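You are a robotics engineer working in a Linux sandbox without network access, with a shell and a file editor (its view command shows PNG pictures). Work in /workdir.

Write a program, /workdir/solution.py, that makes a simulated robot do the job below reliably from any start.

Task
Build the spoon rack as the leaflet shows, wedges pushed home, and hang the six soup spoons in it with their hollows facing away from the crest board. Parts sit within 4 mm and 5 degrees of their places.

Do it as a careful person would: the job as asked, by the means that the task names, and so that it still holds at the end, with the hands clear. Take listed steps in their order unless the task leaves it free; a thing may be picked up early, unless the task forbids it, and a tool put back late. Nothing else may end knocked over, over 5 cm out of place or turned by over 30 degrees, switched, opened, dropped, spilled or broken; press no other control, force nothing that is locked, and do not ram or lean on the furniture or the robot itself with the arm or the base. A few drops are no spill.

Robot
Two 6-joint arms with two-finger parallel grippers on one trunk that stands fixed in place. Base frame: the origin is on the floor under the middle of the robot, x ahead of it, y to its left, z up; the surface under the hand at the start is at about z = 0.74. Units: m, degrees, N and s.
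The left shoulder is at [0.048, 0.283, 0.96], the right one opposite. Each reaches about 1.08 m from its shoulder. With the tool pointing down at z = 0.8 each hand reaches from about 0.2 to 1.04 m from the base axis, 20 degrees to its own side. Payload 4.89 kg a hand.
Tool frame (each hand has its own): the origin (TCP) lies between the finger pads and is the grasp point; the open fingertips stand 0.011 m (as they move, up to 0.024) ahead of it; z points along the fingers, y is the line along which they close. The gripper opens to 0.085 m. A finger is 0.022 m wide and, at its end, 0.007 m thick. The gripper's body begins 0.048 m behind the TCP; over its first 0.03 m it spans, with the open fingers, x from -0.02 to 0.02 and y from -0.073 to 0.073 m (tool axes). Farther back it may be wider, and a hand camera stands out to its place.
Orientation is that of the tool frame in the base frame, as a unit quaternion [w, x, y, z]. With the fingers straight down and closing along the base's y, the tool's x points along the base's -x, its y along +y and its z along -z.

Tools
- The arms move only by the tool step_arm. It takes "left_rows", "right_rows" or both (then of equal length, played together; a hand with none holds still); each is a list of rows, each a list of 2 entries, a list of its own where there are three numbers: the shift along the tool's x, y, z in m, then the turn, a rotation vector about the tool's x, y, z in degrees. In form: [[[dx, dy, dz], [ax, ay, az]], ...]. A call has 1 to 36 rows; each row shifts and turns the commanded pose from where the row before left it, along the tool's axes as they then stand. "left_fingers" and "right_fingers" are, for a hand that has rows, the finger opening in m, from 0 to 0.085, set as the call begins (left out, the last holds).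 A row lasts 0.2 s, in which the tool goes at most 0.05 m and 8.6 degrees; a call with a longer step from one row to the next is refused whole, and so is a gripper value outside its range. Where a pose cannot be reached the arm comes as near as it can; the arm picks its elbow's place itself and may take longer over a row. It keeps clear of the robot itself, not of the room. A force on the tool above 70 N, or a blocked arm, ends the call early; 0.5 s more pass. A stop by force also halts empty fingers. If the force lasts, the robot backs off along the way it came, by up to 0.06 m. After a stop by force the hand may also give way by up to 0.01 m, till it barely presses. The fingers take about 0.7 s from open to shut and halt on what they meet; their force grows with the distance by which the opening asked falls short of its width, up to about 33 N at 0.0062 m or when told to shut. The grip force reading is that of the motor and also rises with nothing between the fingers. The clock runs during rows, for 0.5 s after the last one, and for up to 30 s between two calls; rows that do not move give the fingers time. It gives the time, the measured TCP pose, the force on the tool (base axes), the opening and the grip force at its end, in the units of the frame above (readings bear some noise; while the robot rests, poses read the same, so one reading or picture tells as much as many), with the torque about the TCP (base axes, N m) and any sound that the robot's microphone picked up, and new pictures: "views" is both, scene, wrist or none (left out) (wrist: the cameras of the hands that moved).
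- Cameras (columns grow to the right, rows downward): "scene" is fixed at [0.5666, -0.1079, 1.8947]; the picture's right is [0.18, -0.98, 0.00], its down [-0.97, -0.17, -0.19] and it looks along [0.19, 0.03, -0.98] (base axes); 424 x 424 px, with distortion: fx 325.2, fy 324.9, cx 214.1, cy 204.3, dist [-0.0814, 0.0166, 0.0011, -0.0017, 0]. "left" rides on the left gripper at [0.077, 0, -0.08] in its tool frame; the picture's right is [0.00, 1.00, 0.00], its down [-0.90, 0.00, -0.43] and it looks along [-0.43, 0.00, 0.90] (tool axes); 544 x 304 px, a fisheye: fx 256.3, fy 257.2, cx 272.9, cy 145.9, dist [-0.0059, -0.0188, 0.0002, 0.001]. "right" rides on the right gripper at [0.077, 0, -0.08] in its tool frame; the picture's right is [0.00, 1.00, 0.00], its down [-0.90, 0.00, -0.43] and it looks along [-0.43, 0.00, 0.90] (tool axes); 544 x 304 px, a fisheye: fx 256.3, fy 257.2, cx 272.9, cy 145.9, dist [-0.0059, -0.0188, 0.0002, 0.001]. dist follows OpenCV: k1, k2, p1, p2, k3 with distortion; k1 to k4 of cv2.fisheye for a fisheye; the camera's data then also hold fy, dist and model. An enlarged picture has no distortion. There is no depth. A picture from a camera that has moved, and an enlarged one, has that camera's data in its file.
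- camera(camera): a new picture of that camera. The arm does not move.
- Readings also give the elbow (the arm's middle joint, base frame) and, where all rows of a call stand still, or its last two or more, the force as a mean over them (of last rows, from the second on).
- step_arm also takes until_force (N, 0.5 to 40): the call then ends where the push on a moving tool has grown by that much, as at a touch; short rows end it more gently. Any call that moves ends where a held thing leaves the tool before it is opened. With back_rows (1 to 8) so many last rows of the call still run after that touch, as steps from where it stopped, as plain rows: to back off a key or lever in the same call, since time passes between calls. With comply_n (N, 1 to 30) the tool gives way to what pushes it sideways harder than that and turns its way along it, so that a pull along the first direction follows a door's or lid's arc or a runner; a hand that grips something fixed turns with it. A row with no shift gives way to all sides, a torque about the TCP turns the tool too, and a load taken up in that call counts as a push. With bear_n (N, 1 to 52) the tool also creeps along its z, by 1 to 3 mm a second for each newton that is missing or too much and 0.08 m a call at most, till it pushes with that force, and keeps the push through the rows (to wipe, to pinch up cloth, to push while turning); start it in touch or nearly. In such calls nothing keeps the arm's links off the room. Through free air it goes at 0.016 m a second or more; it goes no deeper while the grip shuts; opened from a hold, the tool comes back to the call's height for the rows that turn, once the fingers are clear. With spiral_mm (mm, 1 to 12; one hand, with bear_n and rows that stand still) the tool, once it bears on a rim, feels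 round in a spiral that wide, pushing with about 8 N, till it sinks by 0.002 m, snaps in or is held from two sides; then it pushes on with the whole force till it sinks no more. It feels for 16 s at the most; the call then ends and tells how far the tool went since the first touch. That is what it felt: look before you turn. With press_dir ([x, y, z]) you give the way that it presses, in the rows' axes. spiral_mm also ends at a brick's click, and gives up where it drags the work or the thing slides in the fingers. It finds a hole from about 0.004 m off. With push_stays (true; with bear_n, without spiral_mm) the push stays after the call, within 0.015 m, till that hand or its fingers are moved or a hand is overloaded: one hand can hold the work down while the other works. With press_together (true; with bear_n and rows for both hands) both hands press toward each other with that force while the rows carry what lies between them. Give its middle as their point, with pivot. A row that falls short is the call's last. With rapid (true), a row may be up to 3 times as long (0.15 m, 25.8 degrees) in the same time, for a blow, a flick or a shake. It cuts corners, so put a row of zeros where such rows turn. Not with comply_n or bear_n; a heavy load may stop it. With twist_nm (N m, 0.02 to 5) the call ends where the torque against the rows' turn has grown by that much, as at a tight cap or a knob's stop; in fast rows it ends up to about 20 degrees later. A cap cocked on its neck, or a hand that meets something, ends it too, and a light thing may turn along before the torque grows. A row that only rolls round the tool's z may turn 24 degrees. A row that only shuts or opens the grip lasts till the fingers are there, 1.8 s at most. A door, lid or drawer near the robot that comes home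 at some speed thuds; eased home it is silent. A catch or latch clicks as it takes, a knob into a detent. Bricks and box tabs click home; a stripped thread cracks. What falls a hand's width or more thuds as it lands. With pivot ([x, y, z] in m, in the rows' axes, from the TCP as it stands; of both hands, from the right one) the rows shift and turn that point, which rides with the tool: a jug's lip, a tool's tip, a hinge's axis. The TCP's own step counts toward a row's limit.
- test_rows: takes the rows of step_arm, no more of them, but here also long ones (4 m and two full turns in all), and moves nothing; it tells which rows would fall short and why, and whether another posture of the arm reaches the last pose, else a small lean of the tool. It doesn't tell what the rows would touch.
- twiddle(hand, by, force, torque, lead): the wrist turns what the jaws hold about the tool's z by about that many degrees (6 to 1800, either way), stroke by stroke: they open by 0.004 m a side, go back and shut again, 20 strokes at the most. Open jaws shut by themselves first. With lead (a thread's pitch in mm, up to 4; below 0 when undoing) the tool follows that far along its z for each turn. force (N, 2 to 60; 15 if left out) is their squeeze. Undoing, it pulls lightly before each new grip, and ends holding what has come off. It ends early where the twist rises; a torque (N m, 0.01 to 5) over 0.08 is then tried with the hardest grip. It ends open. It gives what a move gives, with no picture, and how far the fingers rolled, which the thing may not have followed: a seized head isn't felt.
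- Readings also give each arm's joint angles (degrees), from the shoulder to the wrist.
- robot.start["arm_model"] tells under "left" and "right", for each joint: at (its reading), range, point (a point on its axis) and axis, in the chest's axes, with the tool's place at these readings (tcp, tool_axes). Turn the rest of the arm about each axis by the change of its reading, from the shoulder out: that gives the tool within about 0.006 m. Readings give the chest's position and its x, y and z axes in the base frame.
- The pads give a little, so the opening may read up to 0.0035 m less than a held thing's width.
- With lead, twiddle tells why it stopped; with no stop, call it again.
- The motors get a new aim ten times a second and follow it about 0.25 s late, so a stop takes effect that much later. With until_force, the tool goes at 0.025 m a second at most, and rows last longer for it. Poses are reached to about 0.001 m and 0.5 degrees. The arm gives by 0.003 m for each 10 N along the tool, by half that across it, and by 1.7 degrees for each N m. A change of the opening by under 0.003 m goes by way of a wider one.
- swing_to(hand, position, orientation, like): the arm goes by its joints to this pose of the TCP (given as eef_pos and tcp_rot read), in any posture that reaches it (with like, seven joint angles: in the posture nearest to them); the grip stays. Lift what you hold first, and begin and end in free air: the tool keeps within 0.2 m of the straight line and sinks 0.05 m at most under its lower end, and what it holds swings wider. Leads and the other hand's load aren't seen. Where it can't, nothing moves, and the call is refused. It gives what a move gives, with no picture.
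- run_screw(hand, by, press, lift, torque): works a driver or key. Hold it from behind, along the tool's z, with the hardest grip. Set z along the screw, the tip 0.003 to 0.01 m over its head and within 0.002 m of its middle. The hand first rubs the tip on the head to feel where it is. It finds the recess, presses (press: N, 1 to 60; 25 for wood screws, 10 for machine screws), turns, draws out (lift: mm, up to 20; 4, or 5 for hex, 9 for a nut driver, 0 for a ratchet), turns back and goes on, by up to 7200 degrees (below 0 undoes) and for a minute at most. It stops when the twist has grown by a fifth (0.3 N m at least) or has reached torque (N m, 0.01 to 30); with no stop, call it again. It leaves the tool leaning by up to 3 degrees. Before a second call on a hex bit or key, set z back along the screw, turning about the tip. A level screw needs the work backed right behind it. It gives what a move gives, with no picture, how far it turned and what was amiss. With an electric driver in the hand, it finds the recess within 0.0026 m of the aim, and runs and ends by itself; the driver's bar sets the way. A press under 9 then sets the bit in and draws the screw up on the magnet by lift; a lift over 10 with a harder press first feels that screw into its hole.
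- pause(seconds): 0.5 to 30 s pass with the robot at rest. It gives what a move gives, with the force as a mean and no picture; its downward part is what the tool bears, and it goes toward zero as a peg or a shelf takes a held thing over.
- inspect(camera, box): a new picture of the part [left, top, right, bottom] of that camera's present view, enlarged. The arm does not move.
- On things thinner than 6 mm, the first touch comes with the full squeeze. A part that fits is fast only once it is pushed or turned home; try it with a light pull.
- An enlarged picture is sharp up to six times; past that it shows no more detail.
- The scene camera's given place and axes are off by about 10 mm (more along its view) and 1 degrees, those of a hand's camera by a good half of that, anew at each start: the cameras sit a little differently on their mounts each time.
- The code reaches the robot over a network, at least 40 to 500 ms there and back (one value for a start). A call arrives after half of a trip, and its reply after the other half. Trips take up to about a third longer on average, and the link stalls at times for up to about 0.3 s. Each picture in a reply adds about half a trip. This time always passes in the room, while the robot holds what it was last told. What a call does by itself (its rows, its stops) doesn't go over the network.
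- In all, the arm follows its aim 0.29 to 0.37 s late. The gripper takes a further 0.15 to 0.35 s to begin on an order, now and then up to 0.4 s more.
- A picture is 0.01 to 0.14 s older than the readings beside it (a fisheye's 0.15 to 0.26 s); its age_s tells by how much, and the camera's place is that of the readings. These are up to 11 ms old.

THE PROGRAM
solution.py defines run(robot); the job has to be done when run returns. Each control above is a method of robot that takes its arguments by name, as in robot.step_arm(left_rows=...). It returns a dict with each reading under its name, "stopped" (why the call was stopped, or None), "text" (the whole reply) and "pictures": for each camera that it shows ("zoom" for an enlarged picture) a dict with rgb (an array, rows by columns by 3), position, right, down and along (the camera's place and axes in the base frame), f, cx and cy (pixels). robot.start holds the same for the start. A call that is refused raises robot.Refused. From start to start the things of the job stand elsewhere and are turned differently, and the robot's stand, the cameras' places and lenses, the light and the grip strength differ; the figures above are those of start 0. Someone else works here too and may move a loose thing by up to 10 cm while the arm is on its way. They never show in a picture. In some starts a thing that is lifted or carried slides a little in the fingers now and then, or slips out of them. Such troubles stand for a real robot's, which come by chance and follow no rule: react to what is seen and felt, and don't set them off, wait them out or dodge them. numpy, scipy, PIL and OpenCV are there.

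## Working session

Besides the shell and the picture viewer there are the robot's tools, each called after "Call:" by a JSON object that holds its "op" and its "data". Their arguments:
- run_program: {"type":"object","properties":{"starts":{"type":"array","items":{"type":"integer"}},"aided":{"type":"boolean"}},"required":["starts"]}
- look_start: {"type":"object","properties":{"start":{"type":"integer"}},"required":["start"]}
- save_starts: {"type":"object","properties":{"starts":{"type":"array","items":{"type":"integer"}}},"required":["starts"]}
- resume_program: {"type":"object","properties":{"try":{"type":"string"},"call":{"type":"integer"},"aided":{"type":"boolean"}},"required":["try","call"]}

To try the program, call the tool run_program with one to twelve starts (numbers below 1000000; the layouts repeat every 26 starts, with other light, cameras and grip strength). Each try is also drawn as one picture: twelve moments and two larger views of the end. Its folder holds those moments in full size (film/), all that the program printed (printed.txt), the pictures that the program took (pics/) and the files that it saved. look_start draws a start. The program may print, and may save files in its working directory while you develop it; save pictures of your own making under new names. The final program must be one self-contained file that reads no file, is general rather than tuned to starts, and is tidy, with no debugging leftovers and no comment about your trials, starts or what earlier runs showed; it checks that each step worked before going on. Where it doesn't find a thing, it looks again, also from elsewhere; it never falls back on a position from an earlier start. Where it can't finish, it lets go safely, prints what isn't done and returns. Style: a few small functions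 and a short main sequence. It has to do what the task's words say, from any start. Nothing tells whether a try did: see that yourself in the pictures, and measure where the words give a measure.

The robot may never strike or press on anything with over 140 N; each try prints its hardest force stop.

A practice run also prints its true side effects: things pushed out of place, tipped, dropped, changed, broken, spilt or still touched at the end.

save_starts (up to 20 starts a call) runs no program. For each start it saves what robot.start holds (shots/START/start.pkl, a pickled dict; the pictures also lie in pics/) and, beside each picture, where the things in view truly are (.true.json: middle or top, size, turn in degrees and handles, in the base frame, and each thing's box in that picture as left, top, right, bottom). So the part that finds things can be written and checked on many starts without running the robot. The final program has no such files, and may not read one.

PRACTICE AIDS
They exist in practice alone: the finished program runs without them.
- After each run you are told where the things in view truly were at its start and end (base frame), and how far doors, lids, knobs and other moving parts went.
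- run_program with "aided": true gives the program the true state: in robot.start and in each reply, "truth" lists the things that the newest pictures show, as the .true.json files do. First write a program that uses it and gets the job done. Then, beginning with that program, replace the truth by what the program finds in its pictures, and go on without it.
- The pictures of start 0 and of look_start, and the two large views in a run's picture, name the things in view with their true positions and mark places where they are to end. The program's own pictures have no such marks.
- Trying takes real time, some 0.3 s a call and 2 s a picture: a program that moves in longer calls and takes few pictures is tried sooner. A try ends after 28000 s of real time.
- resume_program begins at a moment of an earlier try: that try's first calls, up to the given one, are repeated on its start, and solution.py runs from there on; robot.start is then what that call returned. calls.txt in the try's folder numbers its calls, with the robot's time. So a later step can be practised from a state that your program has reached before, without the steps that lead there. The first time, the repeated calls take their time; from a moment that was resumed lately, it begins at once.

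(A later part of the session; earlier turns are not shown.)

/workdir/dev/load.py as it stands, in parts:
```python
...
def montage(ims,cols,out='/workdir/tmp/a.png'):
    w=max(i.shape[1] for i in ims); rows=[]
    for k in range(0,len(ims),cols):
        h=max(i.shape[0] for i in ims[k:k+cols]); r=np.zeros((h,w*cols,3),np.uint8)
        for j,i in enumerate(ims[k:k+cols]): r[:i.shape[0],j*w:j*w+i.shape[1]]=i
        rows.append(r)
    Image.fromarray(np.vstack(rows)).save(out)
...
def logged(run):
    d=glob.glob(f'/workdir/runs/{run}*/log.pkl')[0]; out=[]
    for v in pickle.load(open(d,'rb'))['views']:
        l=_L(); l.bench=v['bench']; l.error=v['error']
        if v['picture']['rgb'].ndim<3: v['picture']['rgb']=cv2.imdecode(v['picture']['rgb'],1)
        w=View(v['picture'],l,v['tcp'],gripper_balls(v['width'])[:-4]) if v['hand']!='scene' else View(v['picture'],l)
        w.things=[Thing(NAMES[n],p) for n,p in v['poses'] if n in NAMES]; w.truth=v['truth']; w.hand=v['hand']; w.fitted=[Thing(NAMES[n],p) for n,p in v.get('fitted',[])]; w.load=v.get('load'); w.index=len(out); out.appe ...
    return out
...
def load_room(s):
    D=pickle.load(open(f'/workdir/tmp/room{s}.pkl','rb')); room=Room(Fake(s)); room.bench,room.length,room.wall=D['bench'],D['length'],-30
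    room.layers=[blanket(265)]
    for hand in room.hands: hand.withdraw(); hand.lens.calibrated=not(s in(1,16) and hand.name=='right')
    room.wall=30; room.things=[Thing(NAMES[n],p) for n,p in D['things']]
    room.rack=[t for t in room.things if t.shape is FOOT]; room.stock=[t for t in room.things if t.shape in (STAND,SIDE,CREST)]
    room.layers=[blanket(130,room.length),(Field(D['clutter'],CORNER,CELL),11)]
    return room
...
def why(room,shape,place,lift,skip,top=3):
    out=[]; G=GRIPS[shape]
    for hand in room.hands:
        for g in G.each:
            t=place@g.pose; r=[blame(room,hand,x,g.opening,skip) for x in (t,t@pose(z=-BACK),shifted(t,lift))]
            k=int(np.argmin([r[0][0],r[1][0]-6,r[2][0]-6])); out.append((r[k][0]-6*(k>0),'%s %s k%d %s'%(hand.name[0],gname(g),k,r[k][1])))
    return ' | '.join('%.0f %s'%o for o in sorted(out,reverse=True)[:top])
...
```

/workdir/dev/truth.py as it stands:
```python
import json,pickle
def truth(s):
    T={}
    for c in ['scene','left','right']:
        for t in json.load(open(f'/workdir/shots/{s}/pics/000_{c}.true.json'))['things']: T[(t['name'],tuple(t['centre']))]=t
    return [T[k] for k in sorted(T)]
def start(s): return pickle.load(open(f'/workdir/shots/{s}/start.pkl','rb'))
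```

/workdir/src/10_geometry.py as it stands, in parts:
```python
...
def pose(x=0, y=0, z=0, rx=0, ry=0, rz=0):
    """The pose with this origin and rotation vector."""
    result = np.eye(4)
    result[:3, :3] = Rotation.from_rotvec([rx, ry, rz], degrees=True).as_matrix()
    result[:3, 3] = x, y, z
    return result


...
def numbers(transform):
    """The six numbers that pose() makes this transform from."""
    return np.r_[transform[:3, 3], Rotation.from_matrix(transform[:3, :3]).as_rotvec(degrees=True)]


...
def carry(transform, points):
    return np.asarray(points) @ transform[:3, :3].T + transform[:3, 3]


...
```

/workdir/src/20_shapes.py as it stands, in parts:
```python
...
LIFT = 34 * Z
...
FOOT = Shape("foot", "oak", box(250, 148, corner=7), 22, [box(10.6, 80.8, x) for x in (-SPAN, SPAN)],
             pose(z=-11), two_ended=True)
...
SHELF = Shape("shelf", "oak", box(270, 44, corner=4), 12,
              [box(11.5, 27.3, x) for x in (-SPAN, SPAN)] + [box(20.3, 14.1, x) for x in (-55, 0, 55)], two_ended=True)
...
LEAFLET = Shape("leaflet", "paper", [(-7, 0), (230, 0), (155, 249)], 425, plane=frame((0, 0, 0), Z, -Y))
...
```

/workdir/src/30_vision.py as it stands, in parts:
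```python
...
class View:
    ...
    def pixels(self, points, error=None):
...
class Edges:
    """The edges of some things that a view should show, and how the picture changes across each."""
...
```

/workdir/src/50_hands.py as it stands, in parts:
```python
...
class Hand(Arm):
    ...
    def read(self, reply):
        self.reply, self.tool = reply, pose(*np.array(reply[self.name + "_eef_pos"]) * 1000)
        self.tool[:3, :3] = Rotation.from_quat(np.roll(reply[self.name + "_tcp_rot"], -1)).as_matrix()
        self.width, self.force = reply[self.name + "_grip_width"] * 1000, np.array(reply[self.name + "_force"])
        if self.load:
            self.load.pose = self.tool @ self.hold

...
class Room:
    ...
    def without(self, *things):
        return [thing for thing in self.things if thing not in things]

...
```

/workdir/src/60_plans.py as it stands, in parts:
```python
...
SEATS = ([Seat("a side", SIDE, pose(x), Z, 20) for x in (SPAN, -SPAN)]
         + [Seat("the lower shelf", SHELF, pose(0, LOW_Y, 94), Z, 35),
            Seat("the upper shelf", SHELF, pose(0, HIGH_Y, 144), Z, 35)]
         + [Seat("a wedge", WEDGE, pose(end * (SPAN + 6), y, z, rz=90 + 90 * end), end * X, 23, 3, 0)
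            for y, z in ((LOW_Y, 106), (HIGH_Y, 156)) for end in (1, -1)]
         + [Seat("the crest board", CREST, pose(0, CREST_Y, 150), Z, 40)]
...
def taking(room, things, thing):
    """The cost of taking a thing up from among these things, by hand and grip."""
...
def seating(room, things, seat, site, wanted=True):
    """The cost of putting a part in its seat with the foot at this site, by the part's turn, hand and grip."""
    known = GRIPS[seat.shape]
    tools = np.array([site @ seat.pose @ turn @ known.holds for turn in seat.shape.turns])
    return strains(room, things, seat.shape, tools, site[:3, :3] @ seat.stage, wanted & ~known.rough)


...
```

```bash
cd /workdir; grep -n "== fill 3" runs/015_start5/log.txt | head -2; awk '/== fill 3/{f=1} f' runs/015_start5/log.txt | cut -c1-230 | head -60
```

```text
133:== fill 3 the upper shelf #128 cpu107
143:== fill 3 the upper shelf #142 cpu130
== fill 3 the upper shelf #128 cpu107
!! TROUBLE no grip brings the upper shelf to its place
== review  #128 cpu108
     r #129 t402 n12   at [ 778.2 -364.7 1060.2] err [ 0.7 -0.6  0.7] 0.3 F [0.1 0.5 0.2] w54.7  
     r #131 t407 n11   at [ 960.5 -290.3 1064.2] err [-1.4  0.8 -0.5] 0.5 F [0.3 0.  1.4] w54.7  
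     r #133 t410 n5   at [ 800.2 -192.6 1052.8] err [ 0.4 -0.5 -0. ] 0.2 F [0.1 1.3 0.7] w54.7  
     r #135 t413 n6   at [ 927.2  -87.6 1038.1] err [0.  0.2 0.1] 0.2 F [0.4 0.6 0. ] w54.7  
     r #137 t416 n5   at [ 774.3   62.1 1042.5] err [-0.9  0.1  0. ] 0.3 F [-0.1 -0.4 -0.1] w54.7  
     r #139 t420 n7   at [ 840.5  206.7 1003.1] err [-0.5  1.   0.5] 0.2 F [ 0.4 -0.4  0.1] w54.7  
     r #141 t423 n5   at [ 696.8  359.1 1040.2] err [ 1.2 -0.4 -0.1] 0.2 F [-0.7  0.2 -0.5] w54.7  
== fill 3 the upper shelf #142 cpu130
!! TROUBLE no grip brings the upper shelf to its place
== review  #142 cpu131
     r #143 t451 n18   at [ 792.9 -372.1 1058.2] err [-0.4  0.6 -0.5] 0.1 F [-0.1 -0.5  0.2] w54.7  
     r #145 t456 n6   at [ 962.7 -291.1 1063.8] err [ 0.8  0.  -0.9] 0.2 F [-0.2 -0.6 -0.5] w54.7  
     r #147 t459 n5   at [ 799.2 -194.1 1052.3] err [-0.6 -2.  -0.5] 0.2 F [ 0.2  0.4 -0.5] w54.7  
     r #149 t462 n6   at [ 926.7  -86.8 1038. ] err [-0.5  1.  -0. ] 0.5 F [-0.3 -0.4 -0.4] w54.7  
     r #151 t466 n5   at [ 775.2   62.9 1041.8] err [ 0.   0.9 -0.7] 0.4 F [0.3 0.  0.1] w54.7  
     r #153 t469 n7   at [ 842.4  206.9 1004. ] err [1.4 1.2 1.4] 0.2 F [ 0.5 -0.5 -0.5] w54.7  
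     r #155 t472 n5   at [ 696.4  360.8 1040.4] err [0.8 1.3 0.1] 0.3 F [0.  0.7 0.9] w54.7  
== fill 3 the upper shelf #156 cpu155
!! TROUBLE no grip brings the upper shelf to its place
== review  #156 cpu156
     r #157 t503 n18   at [ 792.9 -372.7 1056.8] err [-0.4 -0.  -1.9] 0.1 F [-0.4  0.2  0.1] w54.7  
     r #159 t507 n6   at [ 962.  -291.4 1065.5] err [ 0.1 -0.3  0.8] 0.4 F [ 0.1 -0.7  0.8] w54.7  
     r #161 t510 n5   at [ 799.1 -193.5 1051.5] err [-0.7 -1.4 -1.3] 0.4 F [-0.2 -0.3 -0.1] w54.7  
     r #163 t514 n6   at [ 927.6  -87.2 1037.9] err [ 0.4  0.6 -0.1] 0.2 F [0.  0.6 0.5] w54.7  
     r #165 t518 n5   at [ 775.9   61.2 1041.6] err [ 0.7 -0.8 -0.9] 0.4 F [0.1 0.2 0.2] w54.7  
     r #167 t522 n7   at [ 839.9  206.7 1003.2] err [-1.1  1.   0.6] 0.2 F [ 0.2 -0.2  0. ] w54.7  
     r #169 t526 n5   at [ 695.2  359.8 1039.5] err [-0.4  0.3 -0.8] 0.3 F [-0.5 -0.1 -0.2] w54.7  
== fill 3 the upper shelf #170 cpu182
!! TROUBLE no grip brings the upper shelf to its place
== review  #170 cpu183
     r #171 t557 n18   at [ 793.3 -371.4 1057.6] err [-0.   1.3 -1.1] 0.3 F [-0.6 -0.3 -0.3] w54.7  
     r #173 t560 n6   at [ 962.4 -291.6 1064.1] err [ 0.5 -0.5 -0.6] 0.3 F [0.5 0.  0.5] w54.7  
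     r #175 t564 n5   at [ 800.6 -192.3 1052.2] err [ 0.8 -0.2 -0.6] 0.3 F [0.2 0.1 0.6] w54.7  
     r #177 t567 n6   at [ 926.6  -88.3 1037. ] err [-0.6 -0.5 -1. ] 0.2 F [ 0.  -0.4  0.5] w54.7  
     r #179 t570 n5   at [ 774.9   61.3 1042.2] err [-0.3 -0.7 -0.3] 0.3 F [0.  0.2 0.1] w54.7  
     r #181 t574 n7   at [ 841.5  206.  1002.4] err [ 0.5  0.3 -0.2] 0.4 F [0.3 0.  0.9] w54.7  
     r #183 t577 n5   at [ 695.4  360.3 1040.1] err [-0.2  0.8 -0.2] 0.1 F [-1.   0.   0.6] w54.7  
== fill 3 the upper shelf #184 cpu209
!! TROUBLE no grip brings the upper shelf to its place
!! ENDED Traceback (most recent call last):
  File "solution.py", line 1526, in run
    try: _run(robot)
         ~~~~^^^^^^^
  File "solution.py", line 1444, in run
    persist(room, fill, seat)
    ~~~~~~~^^^^^^^^^^^^^^^^^^
  File "solution.py", line 1435, in persist
    raise Trouble("giving up")
<run_path>.Trouble: giving up

end cpu211
```

```bash
cd /workdir; awk '/== fill 2/{f=1} /== fill 3/{f=0} f' runs/015_start5/log.txt | cut -c1-250; cat runs/015_start5/printed.txt | cut -c1-300| tail; ls runs/015_start5 runs/015_start5/film; sed -n 30,38p runs/015_start1/calls.txt | cut -c1-400
```

```text
== fill 2 the lower shelf #81 cpu75
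 - locate shelf [740.1 -41.9 759.4] #81 cpu76
     l #82 t265 n18   at [ 471.1  284.6 1116.4] err [-0.4 -1.4 -0.4] 0.3 F [-0.7  0.3  0.1] w20.4  
     r #83 t267 n9   at [727.3 -80.4 920.1] err [-0.7  1.4  0.7] 0.5 F [0.  0.4 0.6] w85.3  
     r #85 t271 n10   at [745.3  19.9 912.2] err [ 0.1  0.2 -0.6] 0.2 F [-0.1  0.6 -0.4] w85.3  
   fit shelf [31, 32] sup 0.77 seen 624 [-0.1 -0.3  0.4 -3.2 -0.  -0.1] TRUE-belief [ 0.6 -0.   0.2] yaw -0.1 tilt 0/0
 - grasp shelf right w44 at[ 0  0 -4] lean0 tw0 cam[-1.  0.] cost 0.0 to seat #86 cpu78
     r #87 t279 n24 open 58.0  at [739.6 -42.4 816.5] err [-0.6 -0.5 -0.2] 0.1 F [-0.3  0.2 -0.3] w58.5  
   fit shelf [33] sup 0.84 seen 293 [-0.5  0.1  0.4  0.  -0.1  0.1] TRUE-belief [ 0.8  0.5 -0.2] yaw -0.2 tilt 0/0
   fit shelf [31, 32, 33] sup 0.77 seen 915 [-0.1  0.1  0.1 -0.1 -0.1  0. ] TRUE-belief [0.7 0.1 0.2] yaw -0.2 tilt 0/0
     r #89 t282 n3   at [741.1 -42.3 789.7] err [ 0.7 -0.3 -1.1] 0.2 F [ 0.1 -0.6 -0.6] w58.6  
     r #90 t283 n1   at [739.5 -42.2 790.8] err [-0.2 -0.3 -0.8] 0.3 F [-0.1 -0.1  0. ] w58.6  
     r #91 t285 n5  {'until_force': 5} at [739.8 -42.1 777.3] err [ 0.  -0.3 -0.3] 0.3 F [ 0.   0.2 -0.9] w58.1  
     r #92 t287 n1 open 0.0  at [739.8 -42.1 777.4] err [ 0.  -0.3 -0.2] 0.3 F [ 0.6 -0.1  0.6] w43.9  
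     r #93 t290 n6   at [739.1 -41.9 811.1] err [0. 0. 0.] 0.0 F [ 0.1 -0.4  1.1] w0.0 stopped in row 6 (right hand): the held thing left the tool; the comma 
!! TROUBLE the shelf slipped out of the right hand
== review  #93 cpu78
     r #94 t296 n20   at [ 736.  -384.7 1063.9] err [ 0.3  0.4 -0.8] 0.2 F [-0.7 -0.1  0.5] w0.0  
     r #96 t299 n5   at [ 897.4 -286.3 1053.1] err [-0.3 -0.6  0.3] 0.1 F [ 0.7 -0.1  0.3] w0.0  
     r #98 t303 n9   at [ 707.2   -7.3 1044.2] err [-0.2 -0.1 -0.5] 0.2 F [ 0.9  0.1 -0.7] w0.0  
     r #100 t306 n4   at [ 858.7   44.8 1038.7] err [-0.5  0.5 -0.2] 0.3 F [-0.4  0.3  0.1] w0.0  
     r #102 t309 n5   at [ 704.2  175.9 1064.8] err [-0.9  0.2  0.1] 0.2 F [-0.5 -0.3  0. ] w0.0  
     r #104 t312 n5   at [804.  240.1 992.9] err [ 1.7 -0.   1.2] 0.2 F [ 0.6 -0.6  1. ] w0.0  
     r #106 t319 n23   at [ 470.2 -286.4 1114.8] err [-1.3 -0.4 -2. ] 0.4 F [-0.7 -0.9  0.6] w0.0  
     l #107 t321 n6   at [ 682.9  414.9 1055.3] err [-1.3  0.1  0.2] 0.5 F [ 0.   0.6 -0.2] w20.4  
== fill 2 the lower shelf #108 cpu103
 - locate shelf [648.6   2.4 759.5] #108 cpu104
     l #109 t349 n6   at [ 471.1  285.3 1114.9] err [-0.4 -0.7 -1.9] 0.2 F [ 0.4 -0.4 -0.1] w20.4  
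     r #110 t351 n8   at [635.6 -36.5 917.2] err [-0.9  1.1 -2.3] 0.2 F [-0.5 -0.2  0.3] w0.0  
     r #112 t355 n11   at [725.5 -76.3 883.2] err [0.2 0.  0.1] 0.3 F [0.  0.9 0.4] w0.0  
   fit shelf [41, 42] sup 0.69 seen 689 [-0.2 -0.7  0.4 -3.  -0.2 -0.2] TRUE-belief [ 0.7 -0.2  0.1] yaw 0.0 tilt 0/0
 - grasp shelf right w44 at[ 0  0 -4] lean0 tw0 cam[-1.  0.] cost 0.0 to seat #113 cpu105
     r #114 t363 n27 open 58.0  at [649.8   1.7 818. ] err [ 0.3 -0.7  1.2] 0.3 F [ 0.1  0.  -0.3] w57.9  
   fit shelf [43] sup 0.82 seen 294 [-0.6  0.1  0.  -0.2 -0.3  0. ] TRUE-belief [0.6 0.3 0.1] yaw 0.0 tilt 0/0
   fit shelf [41, 42, 43] sup 0.75 seen 985 [-0.3  0.  -0.  -0.2 -0.2  0. ] TRUE-belief [0.6 0.1 0.1] yaw 0.0 tilt 0/0
     r #116 t367 n3   at [648.9   2.6 791.1] err [-0.4  0.4  0.8] 0.3 F [ 0.7 -0.6 -0.7] w57.9  
     r #117 t368 n5  {'until_force': 5} at [649.1   2.9 776.2] err [-0.2  0.6 -0.1] 0.3 F [ 0.1 -0.3  0.7] w57.9  
     r #118 t371 n1 open 0.0  at [649.2   2.8 776.3] err [-0.1  0.5  0. ] 0.3 F [ 0.3 -0.7 -0.3] w43.8  
     r #119 t373 n6   at [649.1   2.6 810.4] err [-0.2  0.3  0.1] 0.3 F [-0.7  0.2 -0.6] w43.8  
 - insert  #119 cpu105
     r #120 t380 n32   at [825.1 -53.1 935.9] err [-0.2  0.5  0.6] 0.3 F [-0.8  0.1 -0.2] w43.8  
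   fit shelf [44] sup 0.76 seen 204 [ 0.1  0.  -0.1 -0.3  0.1  0.2] TRUE-belief [-0.1 -0.1  0.3] yaw 0.4 tilt 0/1
   fit foot+ [44] sup 0.82 seen 279 [-0.2  0.3  0.  -0.   0.  -0.1] TRUE-belief [ 0.3 -0.7  0. ] yaw 0.5 tilt 0/0
     r #122 t383 n3   at [825.5 -53.6 912.1] err [-0.3  0.1  0.2] 0.5 F [-0.1  0.1 -0.4] w43.8  
     r #123 t389 n23  {'until_force': 10} at [825.8 -53.1 872.3] err [-0.   0.6  0. ] 0.4 F [ 0.2 -0.7  1.9] w43.8 stopped in row 23 (right hand): the force on the tool changed by as mu 
     r #124 t390 n1 open 54.0  at [825.9 -53.  872.3] err [0.1 0.7 0. ] 0.4 F [ 0.8  0.3 -0.1] w54.7  
     r #125 t392 n4   at [825.5 -53.2 912.7] err [-0.7  0.4  0.4] 0.4 F [-0.5  1.4 -0.7] w54.7  
 - verify  #125 cpu106
     r #127 t396 n10   at [ 828.8 -116.5  967.5] err [-1.1  0.2 -0.7] 0.3 F [ 0.1 -0.7  0.1] w54.7  
   fit foot+ [45, 46] sup 0.74 seen 1198 [0.1 0.1 0.  0.  0.  0.1] TRUE-belief [ 0.2 -0.6  0. ] yaw 0.4 tilt 0/0
   fit shelf [45, 46] sup 0.78 seen 534 [-0.4 -0.  -0.  -0.5 -0.1  0. ] TRUE-belief [0.2 0.1 0. ] yaw 0.4 tilt 0/1
  TRUE rack: si[-100.1    2.3   85. ] y0 t0 si[100.    0.7  85. ] y0 t0 sh[ -1.3 -40.   94. ] y0 t0
trouble: the shelf slipped out of the right hand
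trouble: no grip brings the upper shelf to its place
trouble: no grip brings the upper shelf to its place
trouble: no grip brings the upper shelf to its place
trouble: no grip brings the upper shelf to its place
trouble: no grip brings the upper shelf to its place
ENDED Trouble('giving up')
runs/015_start5:
calls.txt
film
film.png
log.pkl
log.txt
pics
printed.txt
room.pkl
solution.py

runs/015_start5/film:
00_0s.png
01_20s.png
02_44s.png
03_91s.png
04_112s.png
05_160s.png
06_201s.png
07_239s.png
08_287s.png
09_369s.png
10_451s.png
11_579s.png
30 113.6 s step_arm
31 114.5 s step_arm
32 115.8 s step_arm
33 116.8 s step_arm
34 120.0 s step_arm
35 121.0 s step_arm
36 123.1 s step_arm
37 124.0 s step_arm
```

```bash
cd /workdir; cat > solution.py <<'E'
def run(robot):
    print(robot.start["text"][:1500]); print(robot.start["stopped"])
E
```

```text
(no output)
```

Call:
{"op": "resume_program", "data": {"try": "015_start1", "call": 32}}

```text
start 1: the program ran to its end; ended at 115 s after 0 calls; force stops 0; side effects: none; picture: runs/016_start1/film.png
truly, at the start (base frame, m): rack foot middle [0.622, 0.591, 0.751], turned -33.0 degrees; rack side middle [0.416, 0.767, 0.852], turned -39.0 degrees; rack side middle [0.353, 0.817, 0.852], turned -39.0 degrees; rack shelf middle [0.456, 0.44, 0.76], turned -44.0 degrees; wedge middle [0.349, 0.588, 0.746], turned -111.0 degrees; wedge middle [0.677, 0.856, 0.746], turned 167.0 degrees; rack shelf middle [0.508, 0.495, 0.76], turned -44.0 degrees; wedge middle [0.545, 0.933, 0.746], turned 140.0 degrees; wedge middle [0.159, 0.813, 0.746], turned 68.0 degrees; crest board middle [0.29, 0.865, 0.791], turned 51.0 degrees; short cherry soup spoon middle [0.779, 0.479, 0.76], turned 45.0 degrees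; short cherry soup spoon middle [0.834, 0.424, 0.76], turned 45.0 degrees; short cherry soup spoon middle [0.92, 0.305, 0.75], turned 119.0 degrees; long ash soup spoon middle [0.666, 0.342, 0.76], turned 48.0 degrees; long ash soup spoon middle [0.724, 0.29, 0.76], turned 48.0 degrees; long ash soup spoon middle [0.839, 0.231, 0.755], turned -65.0 degrees
truly, at the end (base frame, m): rack foot middle [0.622, 0.591, 0.751], turned -33.0 degrees; rack side middle [0.416, 0.767, 0.852], turned -39.0 degrees; rack side middle [0.353, 0.817, 0.852], turned -39.0 degrees; rack shelf middle [0.456, 0.44, 0.76], turned -44.0 degrees; wedge middle [0.349, 0.588, 0.746], turned -111.0 degrees; wedge middle [0.677, 0.856, 0.746], turned 167.0 degrees; rack shelf middle [0.508, 0.495, 0.76], turned -44.0 degrees; wedge middle [0.545, 0.933, 0.746], turned 140.0 degrees; wedge middle [0.159, 0.813, 0.746], turned 68.0 degrees; crest board middle [0.29, 0.865, 0.791], turned 51.0 degrees; short cherry soup spoon middle [0.779, 0.479, 0.76], turned 45.0 degrees; short cherry soup spoon middle [0.834, 0.424, 0.76], turned 45.0 degrees; short cherry soup spoon middle [0.92, 0.305, 0.75], turned 119.0 degrees; long ash soup spoon middle [0.666, 0.342, 0.76], turned 48.0 degrees; long ash soup spoon middle [0.724, 0.29, 0.76], turned 48.0 degrees; long ash soup spoon middle [0.839, 0.231, 0.755], turned -65.0 degrees
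time_s: 115.3
left_eef_pos: [0.4735, 0.2846, 1.118]
left_tcp_rot: [0.017, 0.0, 1.0, 0.002]
left_force: [0.1, -0.5, -0.6]
left_ft_torque: [0.01, 0.01, -0.01]
left_grip_width: 0.0853
left_grip_force: 0.0
left_joint angles: [0.3, -11.6, 0.0, 104.5, 94.8, 90.2, 0.3]
left_elbow: [-0.0245, 0.4129, 1.3751]
right_eef_pos: [0.5875, 0.487, 0.8851]
right_tcp_rot: [-0.383, 0.888, -0.211, 0.145]
right_force: [-0.5, -1.1, 0.5]
right_ft_torque: [-0.03, -0.01, 0.0]
right_grip_width: 0.0854
right_grip_force: 0.0
right_joint angles: [51.8, 75.6, 0.0, 28.3, 152.1, 87.0, -100.1]
right_elbow: [0.3074, -0.0934, 1.0643]
right hand out of reach, approached as far as the arm can: row 2 (row 2: the arm would meet the other arm; short by 0.006 m and 0.0 degrees)
right joints allow a turn about the tool's z of: [270.0, -70.0]
chest position: [0.0002, 0.0001, 0.9601]
chest axes: [[1.0, 0.0, 0.0], [0.0, 1.0, 0.0], [0.0, 0.0, 1.0]]
None
```

```bash
cd /workdir
cat > tmp/b1.py <<'E'
exec(open('/workdir/dev/load.py').read())
V=logged('015_start5'); v=V[46]
room=load_room(5)
for t in v.things: print(t.shape.name, numbers(t.pose)[[0,1,2,5]])
room.things=v.things+[t for t in room.things if t.shape is LEAFLET]; room.things=list({id(t):t for t in room.things}.values())
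room.rack=[t for t in room.things if t.shape is FOOT]
sh=[t for t in room.things if t.shape is SHELF and t.pose[2,3]<800][0]
print(taking(room,room.things,sh).min())
site=room.rack[0].pose
print(seating(room,room.without(sh),SEATS[3],site).min())
print(why(room,SHELF,sh.pose,LIFT,[sh]))
print(why(room,SHELF,site@SEATS[3].pose,63*Z,[sh]))
E
export OMP_NUM_THREADS=1 OPENBLAS_NUM_THREADS=1; python tmp/b1.py; grep -nE "slipp|left the|!!" runs/015_start0/log.txt | cut -c1-200
```

```text
foot [865.66 -53.3  762.   -91.51]
stand [905.34 203.27 767.   -90.86]
side [ 863.03 -153.26  761.99  -91.51]
side [868.3   46.67 762.01 -91.51]
crest board [906.53 283.27 747.02  -0.86]
leaflet [1049.31 -274.33  740.5    -8.  ]
shelf [825.67 -52.25 856.   -91.51]
shelf [741.42 -41.22 760.66  87.58]
long ash spoon [ 760.32 -327.29  762.49 -176.07]
long ash spoon [ 754.67 -249.29  762.97 -176.05]
long ash spoon [ 685.39 -418.54  756.11 -100.07]
short cherry spoon [ 838.92 -316.09  766.68   58.64]
short cherry spoon [ 842.3  -443.    768.21  -92.38]
short cherry spoon [ 969.05 -366.87  750.41  -92.22]
wedge [847.15 463.5  746.44   0.9 ]
wedge [696.83 395.73 745.84 -37.28]
wedge [696.24 312.62 746.16  87.45]
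wedge [ 754.74  169.58  745.63 -135.46]
inf
0.0
-5 l w44 at[59  0  6] lean70 tw0 k2 side3 ball59(r9) sl2 | -8 l w44 at[60  0  5] lean60 tw0 k2 side3 ball59(r9) sl12 | -12 r w44 at[-60   0   5] lean60 tw0 k2 shelf6 ball40(r14) sl12
42 r w44 at[ 0  0 -3] lean10 tw0 k0 shelf6 ball43(r0) sl19 | 42 r w44 at[22  0 -3] lean10 tw0 k0 shelf6 ball43(r0) sl23 | 42 r w44 at[-24   0  -1] lean20 tw0 k0 shelf6 ball43(r0) sl25
528:!! TROUBLE a long spoon could not be brought within reach
546:!! TROUBLE the long ash spoon is not where it was
603:     r #501 t1431 n29   at [699.3 225.9 992.5] err [0. 0. 0.] 0.0 F [ 0.5 -0.4  0.7] w0.0 stopped in row 26 (right hand): the held thing left the tool; the comm 
604:!! TROUBLE the short cherry spoon slipped out of the right hand
690:!! TROUBLE the short cherry spoon has been moved
716:!! TROUBLE the fingers did not get hold of the short cherry spoon
741:!! TROUBLE the fingers did not get hold of the short cherry spoon
769:     r #651 t1888 n38   at [ 911.2 -196.4 1003.6] err [0. 0. 0.] 0.0 F [ 0.  -2.1 -0.6] w0.1 stopped in row 16 (right hand): the held thing left the tool; the comm 
770:!! TROUBLE the short cherry spoon slipped out of the right hand
797:!! TROUBLE the fingers did not get hold of the short cherry spoon
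798:!! ENDED Traceback (most recent call last):
```

```bash
cd /workdir; grep "TRUE rack" runs/015_start0/log.txt | tail -1; cat runs/015_start0/printed.txt | tail -5; ls runs/015_start0/film; python - <<'E'
import json
d=json.load(open('/workdir/shots/0/pics/'+[f for f in __import__('os').listdir('/workdir/shots/0/pics') if f.endswith('scene.true.json')][0]))
print(type(d), d if isinstance(d,dict) and len(str(d))<500 else (d[:1]+d[-2:] if isinstance(d,list) else {k:str(v)[:900] for k,v in d.items()}))
E
```

```text
  TRUE rack: si[-99.2   1.7  85. ] y0 t0 si[100.7   3.2  85. ] y0 t0 sh[  0.3  15.  144. ] y-180 t0 we[-110.1   14.7  156. ] y-180 t0 we[-109.   -40.7  106. ] y178 t0 sh[  0.6 -39.2  94. ] y0 t0 we[108.1 -38.6 106. ] y1 t0 we[108.8  15.6 156. ] y1 t0 bo[ -0.1  56.2 194. ] y0 t0 sp[ 55.7 -40.   98. ] y-92 t101 sp[  0.5 -40.2  98. ] y-75 t100 sp[  0.2  14.  144. ] y76 t89 sp[-54.   13.8 145. ] y93 t82 sp[ 55.5  15.2 144. ] y78 t85
trouble: the fingers did not get hold of the short cherry spoon
trouble: the fingers did not get hold of the short cherry spoon
trouble: the short cherry spoon slipped out of the right hand
trouble: the fingers did not get hold of the short cherry spoon
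ENDED Trouble('giving up')
00_0s.png
01_43s.png
02_126s.png
03_225s.png
04_316s.png
05_440s.png
06_685s.png
07_954s.png
08_1175s.png
09_1381s.png
10_1701s.png
11_1972s.png
<class 'dict'> {'time_s': '0.0', 'things': "[{'name': 'rack foot', 'centre': [0.9, 0.027, 0.751], 'size': [0.25, 0.148, 0.022], 'yaw': 84.0, 'tilt': 0, 'foot_top_z': [0.74, 0.762], 'box': [159, 144, 234, 199]}, {'name': 'rack side', 'centre': [0.892, 0.226, 0.852], 'size': [0.01, 0.136, 0.21], 'yaw': -95.0, 'tilt': 0, 'foot_top_z': [0.747, 0.957], 'box': [128, 125, 150, 182]}, {'name': 'rack side', 'centre': [0.9, 0.305, 0.852], 'size': [0.01, 0.136, 0.21], 'yaw': -95.0, 'tilt': 0, 'foot_top_z': [0.747, 0.957], 'box': [106, 120, 130, 176]}, {'name': 'rack shelf', 'centre': [0.69, 0.043, 0.759], 'size': [0.27, 0.044, 0.012], 'yaw': -96.0, 'tilt': 6, 'foot_top_z': [0.74, 0.779], 'box': [143, 210, 219, 242]}, {'name': 'wedge', 'centre': [0.78, 0.232, 0.746], 'size': [0.048, 0.014, 0.012], 'yaw': -34.0, 'tilt': 0, 'foot_top_z': [0.74, 0.752], 'box': [131, 188, 143, 200]}, {'name': 'wedge', 'centre': [0.687, 0.412, 0.746], 'size': [0.0"}
```

View /workdir/runs/015_start0/film.png

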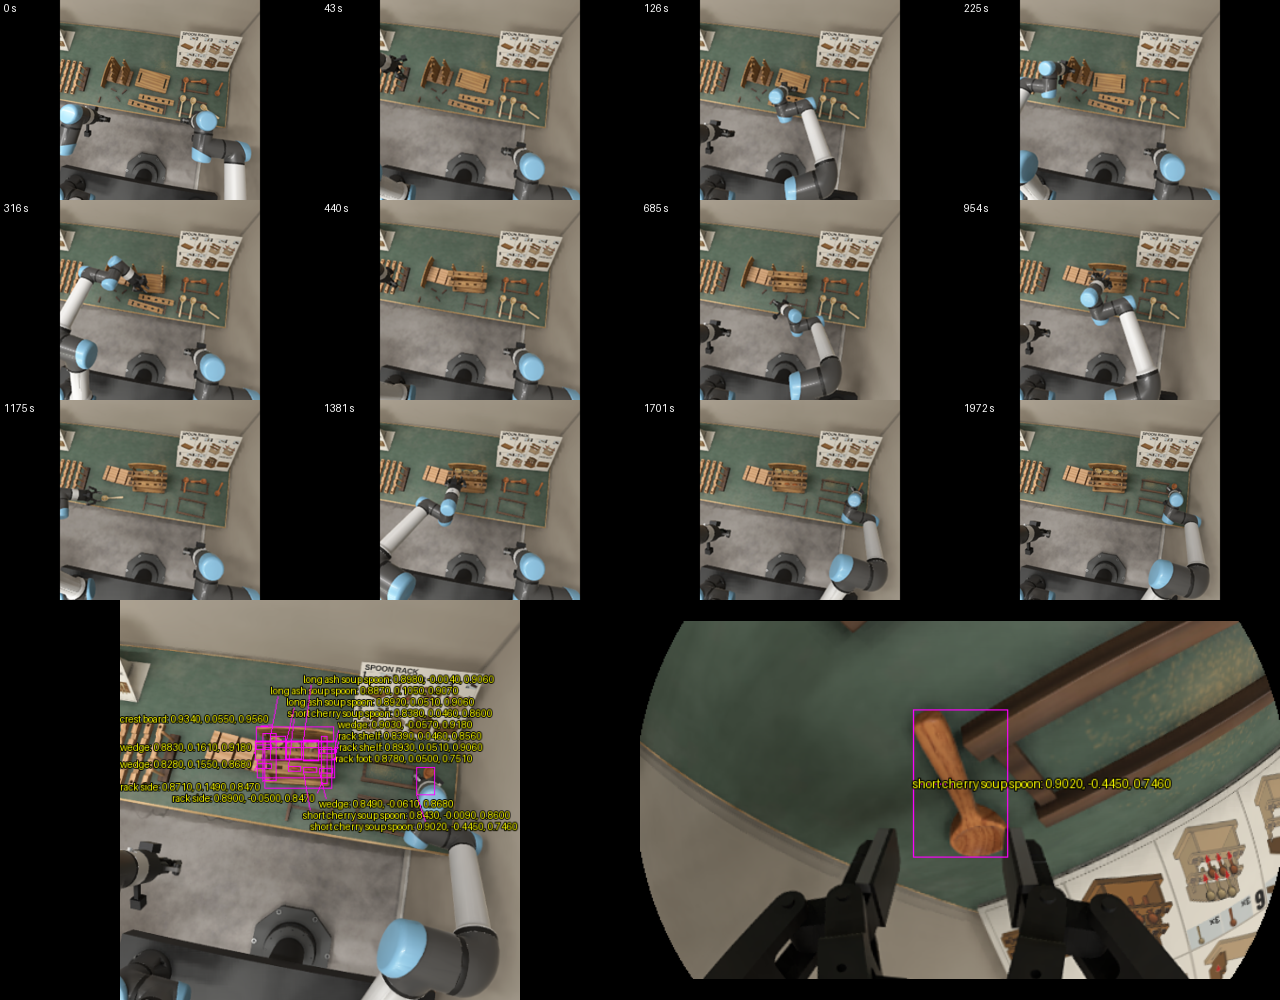

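```bash
cd /workdir; sed -n '590,604p;757,770p' runs/015_start0/log.txt | cut -c1-200; grep -A9 -E " - grasp (long|short)" runs/015_start0/log.txt | grep -E " - grasp|open 0.0" | cut -c1-150
```

```text
     r #493 t1404 n19   at [ 936.9 -346.3  855.3] err [-0.5 -0.5 -0.8] 0.3 F [-0.3 -0.1 -0.2] w47.1  
   fit short cherry spoon [140, 141] sup 0.63 seen 259 [ 0.7 -0.3 -1.1  4.4  0.8  0.3] TRUE-belief [ 0.1 -0.1 -0.6] yaw -0.4 tilt 0/6
   fit short cherry spoon [140, 141] sup 0.63 seen 259 [  0.5  -0.8  -0.8 -20.6   0.8   0.1] TRUE-belief [ 0.   0.  -0.7] yaw -0.4 tilt 0/8
   fit short cherry spoon [140, 141] sup 0.60 seen 262 [-0.2  0.6 -1.5 18.1 -1.4 -0.4] TRUE-belief [ 0.   0.8 -0.1] yaw -0.1 tilt 0/10
 - grasp short cherry spoon right w21 at[44  0 -2] lean12 tw25 cam[1. 0.] cost 4.1 to [ 760.6  284.4 -128.3] #494 cpu277
     r #495 t1416 n16 open 46.4  at [ 949.3 -309.3  818.9] err [ 0.9 -0.8 -0.7] 0.2 F [-0.3  0.7  0.2] w47.1  
   fit short cherry spoon [142] sup 0.69 seen 119 [-0.4 -0.3  0.1 -0.3 -0.6  0.2] TRUE-belief [-0.3  0.2 -0.7] yaw -0.6 tilt 0/6
   fit short cherry spoon [140, 141, 142] sup 0.65 seen 377 [-0.   0.1  0.7 -1.4 -1.1  0.1] TRUE-belief [ 0.1 -0.1 -1.3] yaw -0.4 tilt 0/4
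     r #497 t1419 n3   at [ 948.7 -315.9  795.3] err [-0.1 -0.2  0.1] 0.3 F [-0.7  0.6  0.3] w47.1  
     r #498 t1421 n5  {'until_force': 5} at [ 949.5 -318.5  781.1] err [-0.4  0.4 -0.6] 0.3 F [-0.1  0.   0.2] w47.1  
     r #499 t1423 n1 open 0.0  at [ 949.4 -318.3  781.1] err [-0.5  0.6 -0.6] 0.3 F [ 1.   0.3 -0.3] w18.8  
     r #500 t1425 n6   at [ 949.4 -318.4  815.6] err [-0.5  0.5 -0.1] 0.3 F [-0.2 -0.9  0.4] w18.8  
 - put_down  #500 cpu277
     r #501 t1431 n29   at [699.3 225.9 992.5] err [0. 0. 0.] 0.0 F [ 0.5 -0.4  0.7] w0.0 stopped in row 26 (right hand): the held thing left the tool; the comm 
!! TROUBLE the short cherry spoon slipped out of the right hand
   fit short cherry spoon [192, 193] sup 0.55 seen 262 [ 2.2 -1.3 -2.  -8.1 -0.4  0.1] TRUE-belief [ 0.4 -0.3 -2.5] yaw 0.2 tilt 0/20
   fit short cherry spoon [192, 193] sup 0.65 seen 267 [ 2.3  2.4 -4.  17.7 -1.3 -0.8] TRUE-belief [ 0.3 -0.7 -0.3] yaw 0.5 tilt 0/11
 - grasp short cherry spoon right w23 at[43  0  3] lean40 tw0 cam[-1.  0.] cost 1.6 to seat #642 cpu382
     r #643 t1874 n24 open 39.0  at [ 913.1 -464.4  802.6] err [0.6 0.2 1.6] 0.2 F [ 0.  -0.3  0.5] w39.4  
   fit short cherry spoon [194] sup 0.44 seen 103 [ 0.3  0.2  0.9  0.4 -0.2 -0.2] TRUE-belief [-0.2 -0.9 -1.1] yaw 0.6 tilt 0/10
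   fit short cherry spoon [192, 193, 194] sup 0.59 seen 369 [0.1 0.  0.7 2.7 0.1 0.2] TRUE-belief [ 0.1 -0.8 -1. ] yaw 0.3 tilt 0/8
     r #645 t1877 n3   at [ 924.7 -476.1  780.3] err [-0.4 -0.4  0.3] 0.2 F [ 0.4 -0.4 -0.7] w39.4  
     r #646 t1879 n5  {'until_force': 5} at [ 931.  -481.2  769.3] err [-1.4 -0.8  0.2] 0.2 F [ 0.5  0.3 -0.5] w39.4  
     r #647 t1880 n1   at [ 932.5 -480.1  769.3] err [-1.6 -0.6 -0.5] 0.3 F [-0.1 -0.1  0.1] w39.4  
     r #648 t1881 n1 open 0.0  at [ 932.5 -479.9  769.2] err [-1.6 -0.4 -0.6] 0.3 F [0.5 0.9 0.2] w22.2  
     r #649 t1884 n6   at [ 932.4 -479.8  802.8] err [-1.7 -0.3 -1. ] 0.3 F [ 0.4 -0.1  0.7] w22.2  
 - insert  #649 cpu382
     r #651 t1888 n38   at [ 911.2 -196.4 1003.6] err [0. 0. 0.] 0.0 F [ 0.  -2.1 -0.6] w0.1 stopped in row 16 (right hand): the held thing left the tool; the comm 
!! TROUBLE the short cherry spoon slipped out of the right hand
 - grasp long ash spoon right w25 at[46  0 -4] lean0 tw0 cam[ 1. -0.] cost 0.0 to seat #319 cpu202
     r #324 t919 n1 open 0.0  at [ 752.2 -223.9  779.5] err [-0.8 -0.2 -0.1] 0.1 F [ 0.9 -0.5  0. ] w25.1  
 - grasp long ash spoon right w25 at[51  0  3] lean40 tw0 cam[ 1. -0.] cost 0.5 to seat #340 cpu205
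     r #347 t980 n1 open 0.0  at [ 741.4 -423.1  774.8] err [ 0.4 -0.3 -0. ] 0.3 F [-1.  -0.3 -0.4] w23.7  
 - grasp long ash spoon right w25 at[46  0 -3] lean10 tw0 cam[ 1. -0.] cost 2.5 to [700.3 210.3  78.5] #372 cpu216
     r #377 t1066 n1 open 0.0  at [ 754.4 -303.1  779.2] err [0.2 0.1 0. ] 0.4 F [ 1.1 -0.1  0.3] w25.0  
 - grasp long ash spoon left w25 at[51  0  3] lean40 tw0 cam[ 1. -0.] cost 3.0 to [1031.1  287.6  -44.6] #388 cpu221
     l #394 t1115 n1 open 0.0  at [706.9 243.9 767.8] err [ 0.8 -0.9  1. ] 0.2 F [ 0.4  1.5 -0.1] w24.1  
 - grasp long ash spoon left w25 at[51  0  3] lean40 tw0 cam[ 1. -0.] cost 3.0 to [702.8 373.4 -76.6] #405 cpu228
     l #410 t1158 n1 open 0.0  at [1053.8  263.3  766.7] err [0.5 0.5 0.1] 0.3 F [-0.6 -0.4  0.2] w24.3  
 - grasp long ash spoon left w25 at[51  0  3] lean40 tw0 cam[ 1. -0.] cost 3.0 to [1031.1  287.6  -44.6] #420 cpu232
     l #426 t1193 n1 open 0.0  at [711.3 337.1 766.6] err [ 0.2 -0.3  0.7] 0.2 F [-0.3 -0.9  0.6] w24.1  
 - grasp long ash spoon left w25 at[51  0  3] lean40 tw0 cam[ 1. -0.] cost 0.7 to seat #472 cpu268
     l #477 t1352 n1 open 0.0  at [1057.5  260.1  771.6] err [-0.5  0.4  0.5] 0.3 F [ 0.1  0.1 -0.7] w23.5  
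 - grasp short cherry spoon right w21 at[44  0 -2] lean12 tw25 cam[1. 0.] cost 4.1 to [ 760.6  284.4 -128.3] #494 cpu277
     r #499 t1423 n1 open 0.0  at [ 949.4 -318.3  781.1] err [-0.5  0.6 -0.6] 0.3 F [ 1.   0.3 -0.3] w18.8  
 - grasp short cherry spoon left w23 at[38  0 -3] lean10 tw0 cam[ 1. -0.] cost 0.0 to seat #520 cpu293
     l #526 t1500 n1 open 0.0  at [719.9 223.8 768.9] err [ 0.  -0.5 -0.2] 0.4 F [ 0.3 -1.   0. ] w23.2  
 - grasp short cherry spoon right w23 at[38  0 -3] lean10 tw0 cam[ 1. -0.] cost 2.4 to seat #545 cpu297
     r #550 t1563 n1 open 0.0  at [ 913.  -231.   782.5] err [1.2 0.3 0.1] 0.2 F [-0.1  0.8 -0.9] w23.8  
 - grasp short cherry spoon right w21 at[49  0  2] lean36 tw25 cam[-1.  0.] cost 4.9 to [719.7 260.4 100.8] #568 cpu311
 - grasp short cherry spoon right w41 at[4 0 2] lean36 tw25 cam[-1.  0.] cost 4.9 to [723.1 332.9  54.6] #588 cpu336
     r #594 t1705 n1 open 0.0  at [ 880.3 -483.2  778.2] err [0.4 0.  5.7] 0.6 F [0.3 0.  7.7] w6.9  
 - grasp short cherry spoon right w41 at[4 0 2] lean36 tw0 cam[-1.  0.] cost 4.2 to [723.1 332.9  54.6] #614 cpu363
     r #619 t1792 n1 open 0.0  at [ 894.4 -472.4  777.3] err [-1.   0.4  4.7] 0.3 F [-3.6 -2.   9.4] w10.8  
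 - grasp short cherry spoon right w23 at[43  0  3] lean40 tw0 cam[-1.  0.] cost 1.6 to seat #642 cpu382
     r #648 t1881 n1 open 0.0  at [ 932.5 -479.9  769.2] err [-1.6 -0.4 -0.6] 0.3 F [0.5 0.9 0.2] w22.2  
 - grasp short cherry spoon right w21 at[43  0  0] lean24 tw25 cam[1. 0.] cost 4.8 to [ 760.6  284.4 -128.3] #671 cpu404
     r #676 t1968 n1 open 0.0  at [ 885.2 -442.7  775.4] err [0.2 1.1 4.3] 0.1 F [-2.4  2.6  8.7] w0.1  
```

```bash
cd /workdir; cat > tmp/s1.py <<'E'
exec(open('/workdir/dev/load.py').read())
V=logged('015_start0')
for v in V:
    f=[t for t in v.fitted if t.shape.rounded]
    if f:
        t=f[-1]; e=carry(inv(t.pose),v.eye); print(v.index,t.shape.name[:2],e.round(),'L' if v.load else '',end=' | ')
E
python tmp/s1.py
```

```text
95 lo [-59. -64. 179.]  | 96 lo [121.  -6. 145.]  | 97 lo [126.  -8. 104.] L | 99 lo [-173.   37.   58.]  | 101 lo [-122.  -44.  120.]  | 102 lo [ 15.  -5. 166.]  | 103 lo [-70.  48. 134.] L | 105 lo [-171.  -43.   57.]  | 107 lo [172.  12. 197.]  | 108 lo [ 93.  33. 154.]  | 110 lo [ -33. -124.  147.]  | 111 lo [ 20.  45. 151.]  | 113 lo [-13.   9. 199.]  | 114 lo [ 21. -63. 146.]  | 116 lo [ 93.  36. 210.]  | 117 lo [ 23. -63. 147.]  | 126 lo [ -54. -147.  110.]  | 135 lo [ -56. -148.  111.]  | 136 lo [ 21.   3. 160.]  | 137 lo [ -62. -112.  125.] L | 139 lo [-156.  -37.   79.]  | 141 sh [-45.  48. 175.]  | 142 sh [144.  35. 126.]  | 151 sh [ 87.  72. 173.]  | 152 sh [ 89.   5. 148.]  | 153 lo [ 82.  58. 160.] L | 155 sh [-191.  -19.   51.]  | 157 sh [ -26. -103.  159.]  | 158 sh [ 88.  -5. 156.]  | 159 sh [ 21.  49. 116.] L | 161 sh [-198.   31.   63.]  | 163 sh [-119.  -94.   75.]  | 164 sh [-83.  23.  99.]  | 173 sh [-78.  10. 165.]  | 174 sh [-127.   65.   78.]  | 183 sh [-77.  14. 165.]  | 184 sh [-145.   11.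   73.]  | 193 sh [ 39.  73. 190.]  | 194 sh [-110.   10.   71.]  | 203 sh [-52. -83. 161.]  | 204 sh [158. -59. 108.]  | 
```

```bash
cd /workdir; cat > tmp/s2.py <<'E'
exec(open('/workdir/dev/load.py').read())
V=logged(sys.argv[1])
def crop(v,t,size=330,ov=False):
    p=v.pixels(carry(t.pose,t.shape.points)); c=(p.min(0)+p.max(0))/2; r=max(np.ptp(p,axis=0))/2*1.12; k=size/(2*r)
    M=np.array([[k,0,size/2-k*c[0]],[0,k,size/2-k*c[1]]]); im=cv2.warpAffine(v.picture['rgb'],M,(size,size),flags=cv2.INTER_CUBIC)
    if ov:
        for q in Edges(v,[t],[],2).pixels: cv2.circle(im,tuple(np.rint((M@np.r_[q,1])*16).astype(int)),12,(255,0,255),-1,cv2.LINE_AA,4)
    cv2.putText(im,str(v.index),(3,14),0,.5,(255,255,0),1); return im
if __name__=='__main__':
    ims=[]
    for i in sys.argv[2:]:
        v=V[int(i.rstrip('o'))]; t=[t for t in v.fitted if t.shape.rounded][-1]; ims.append(crop(v,t,ov=i.endswith('o')))
    montage(ims,4)
E
python tmp/s2.py 015_start0 141 142 151 157 163 164 174 194 193 203 204 159 95 110 126 103
```

```text
(no output)
```

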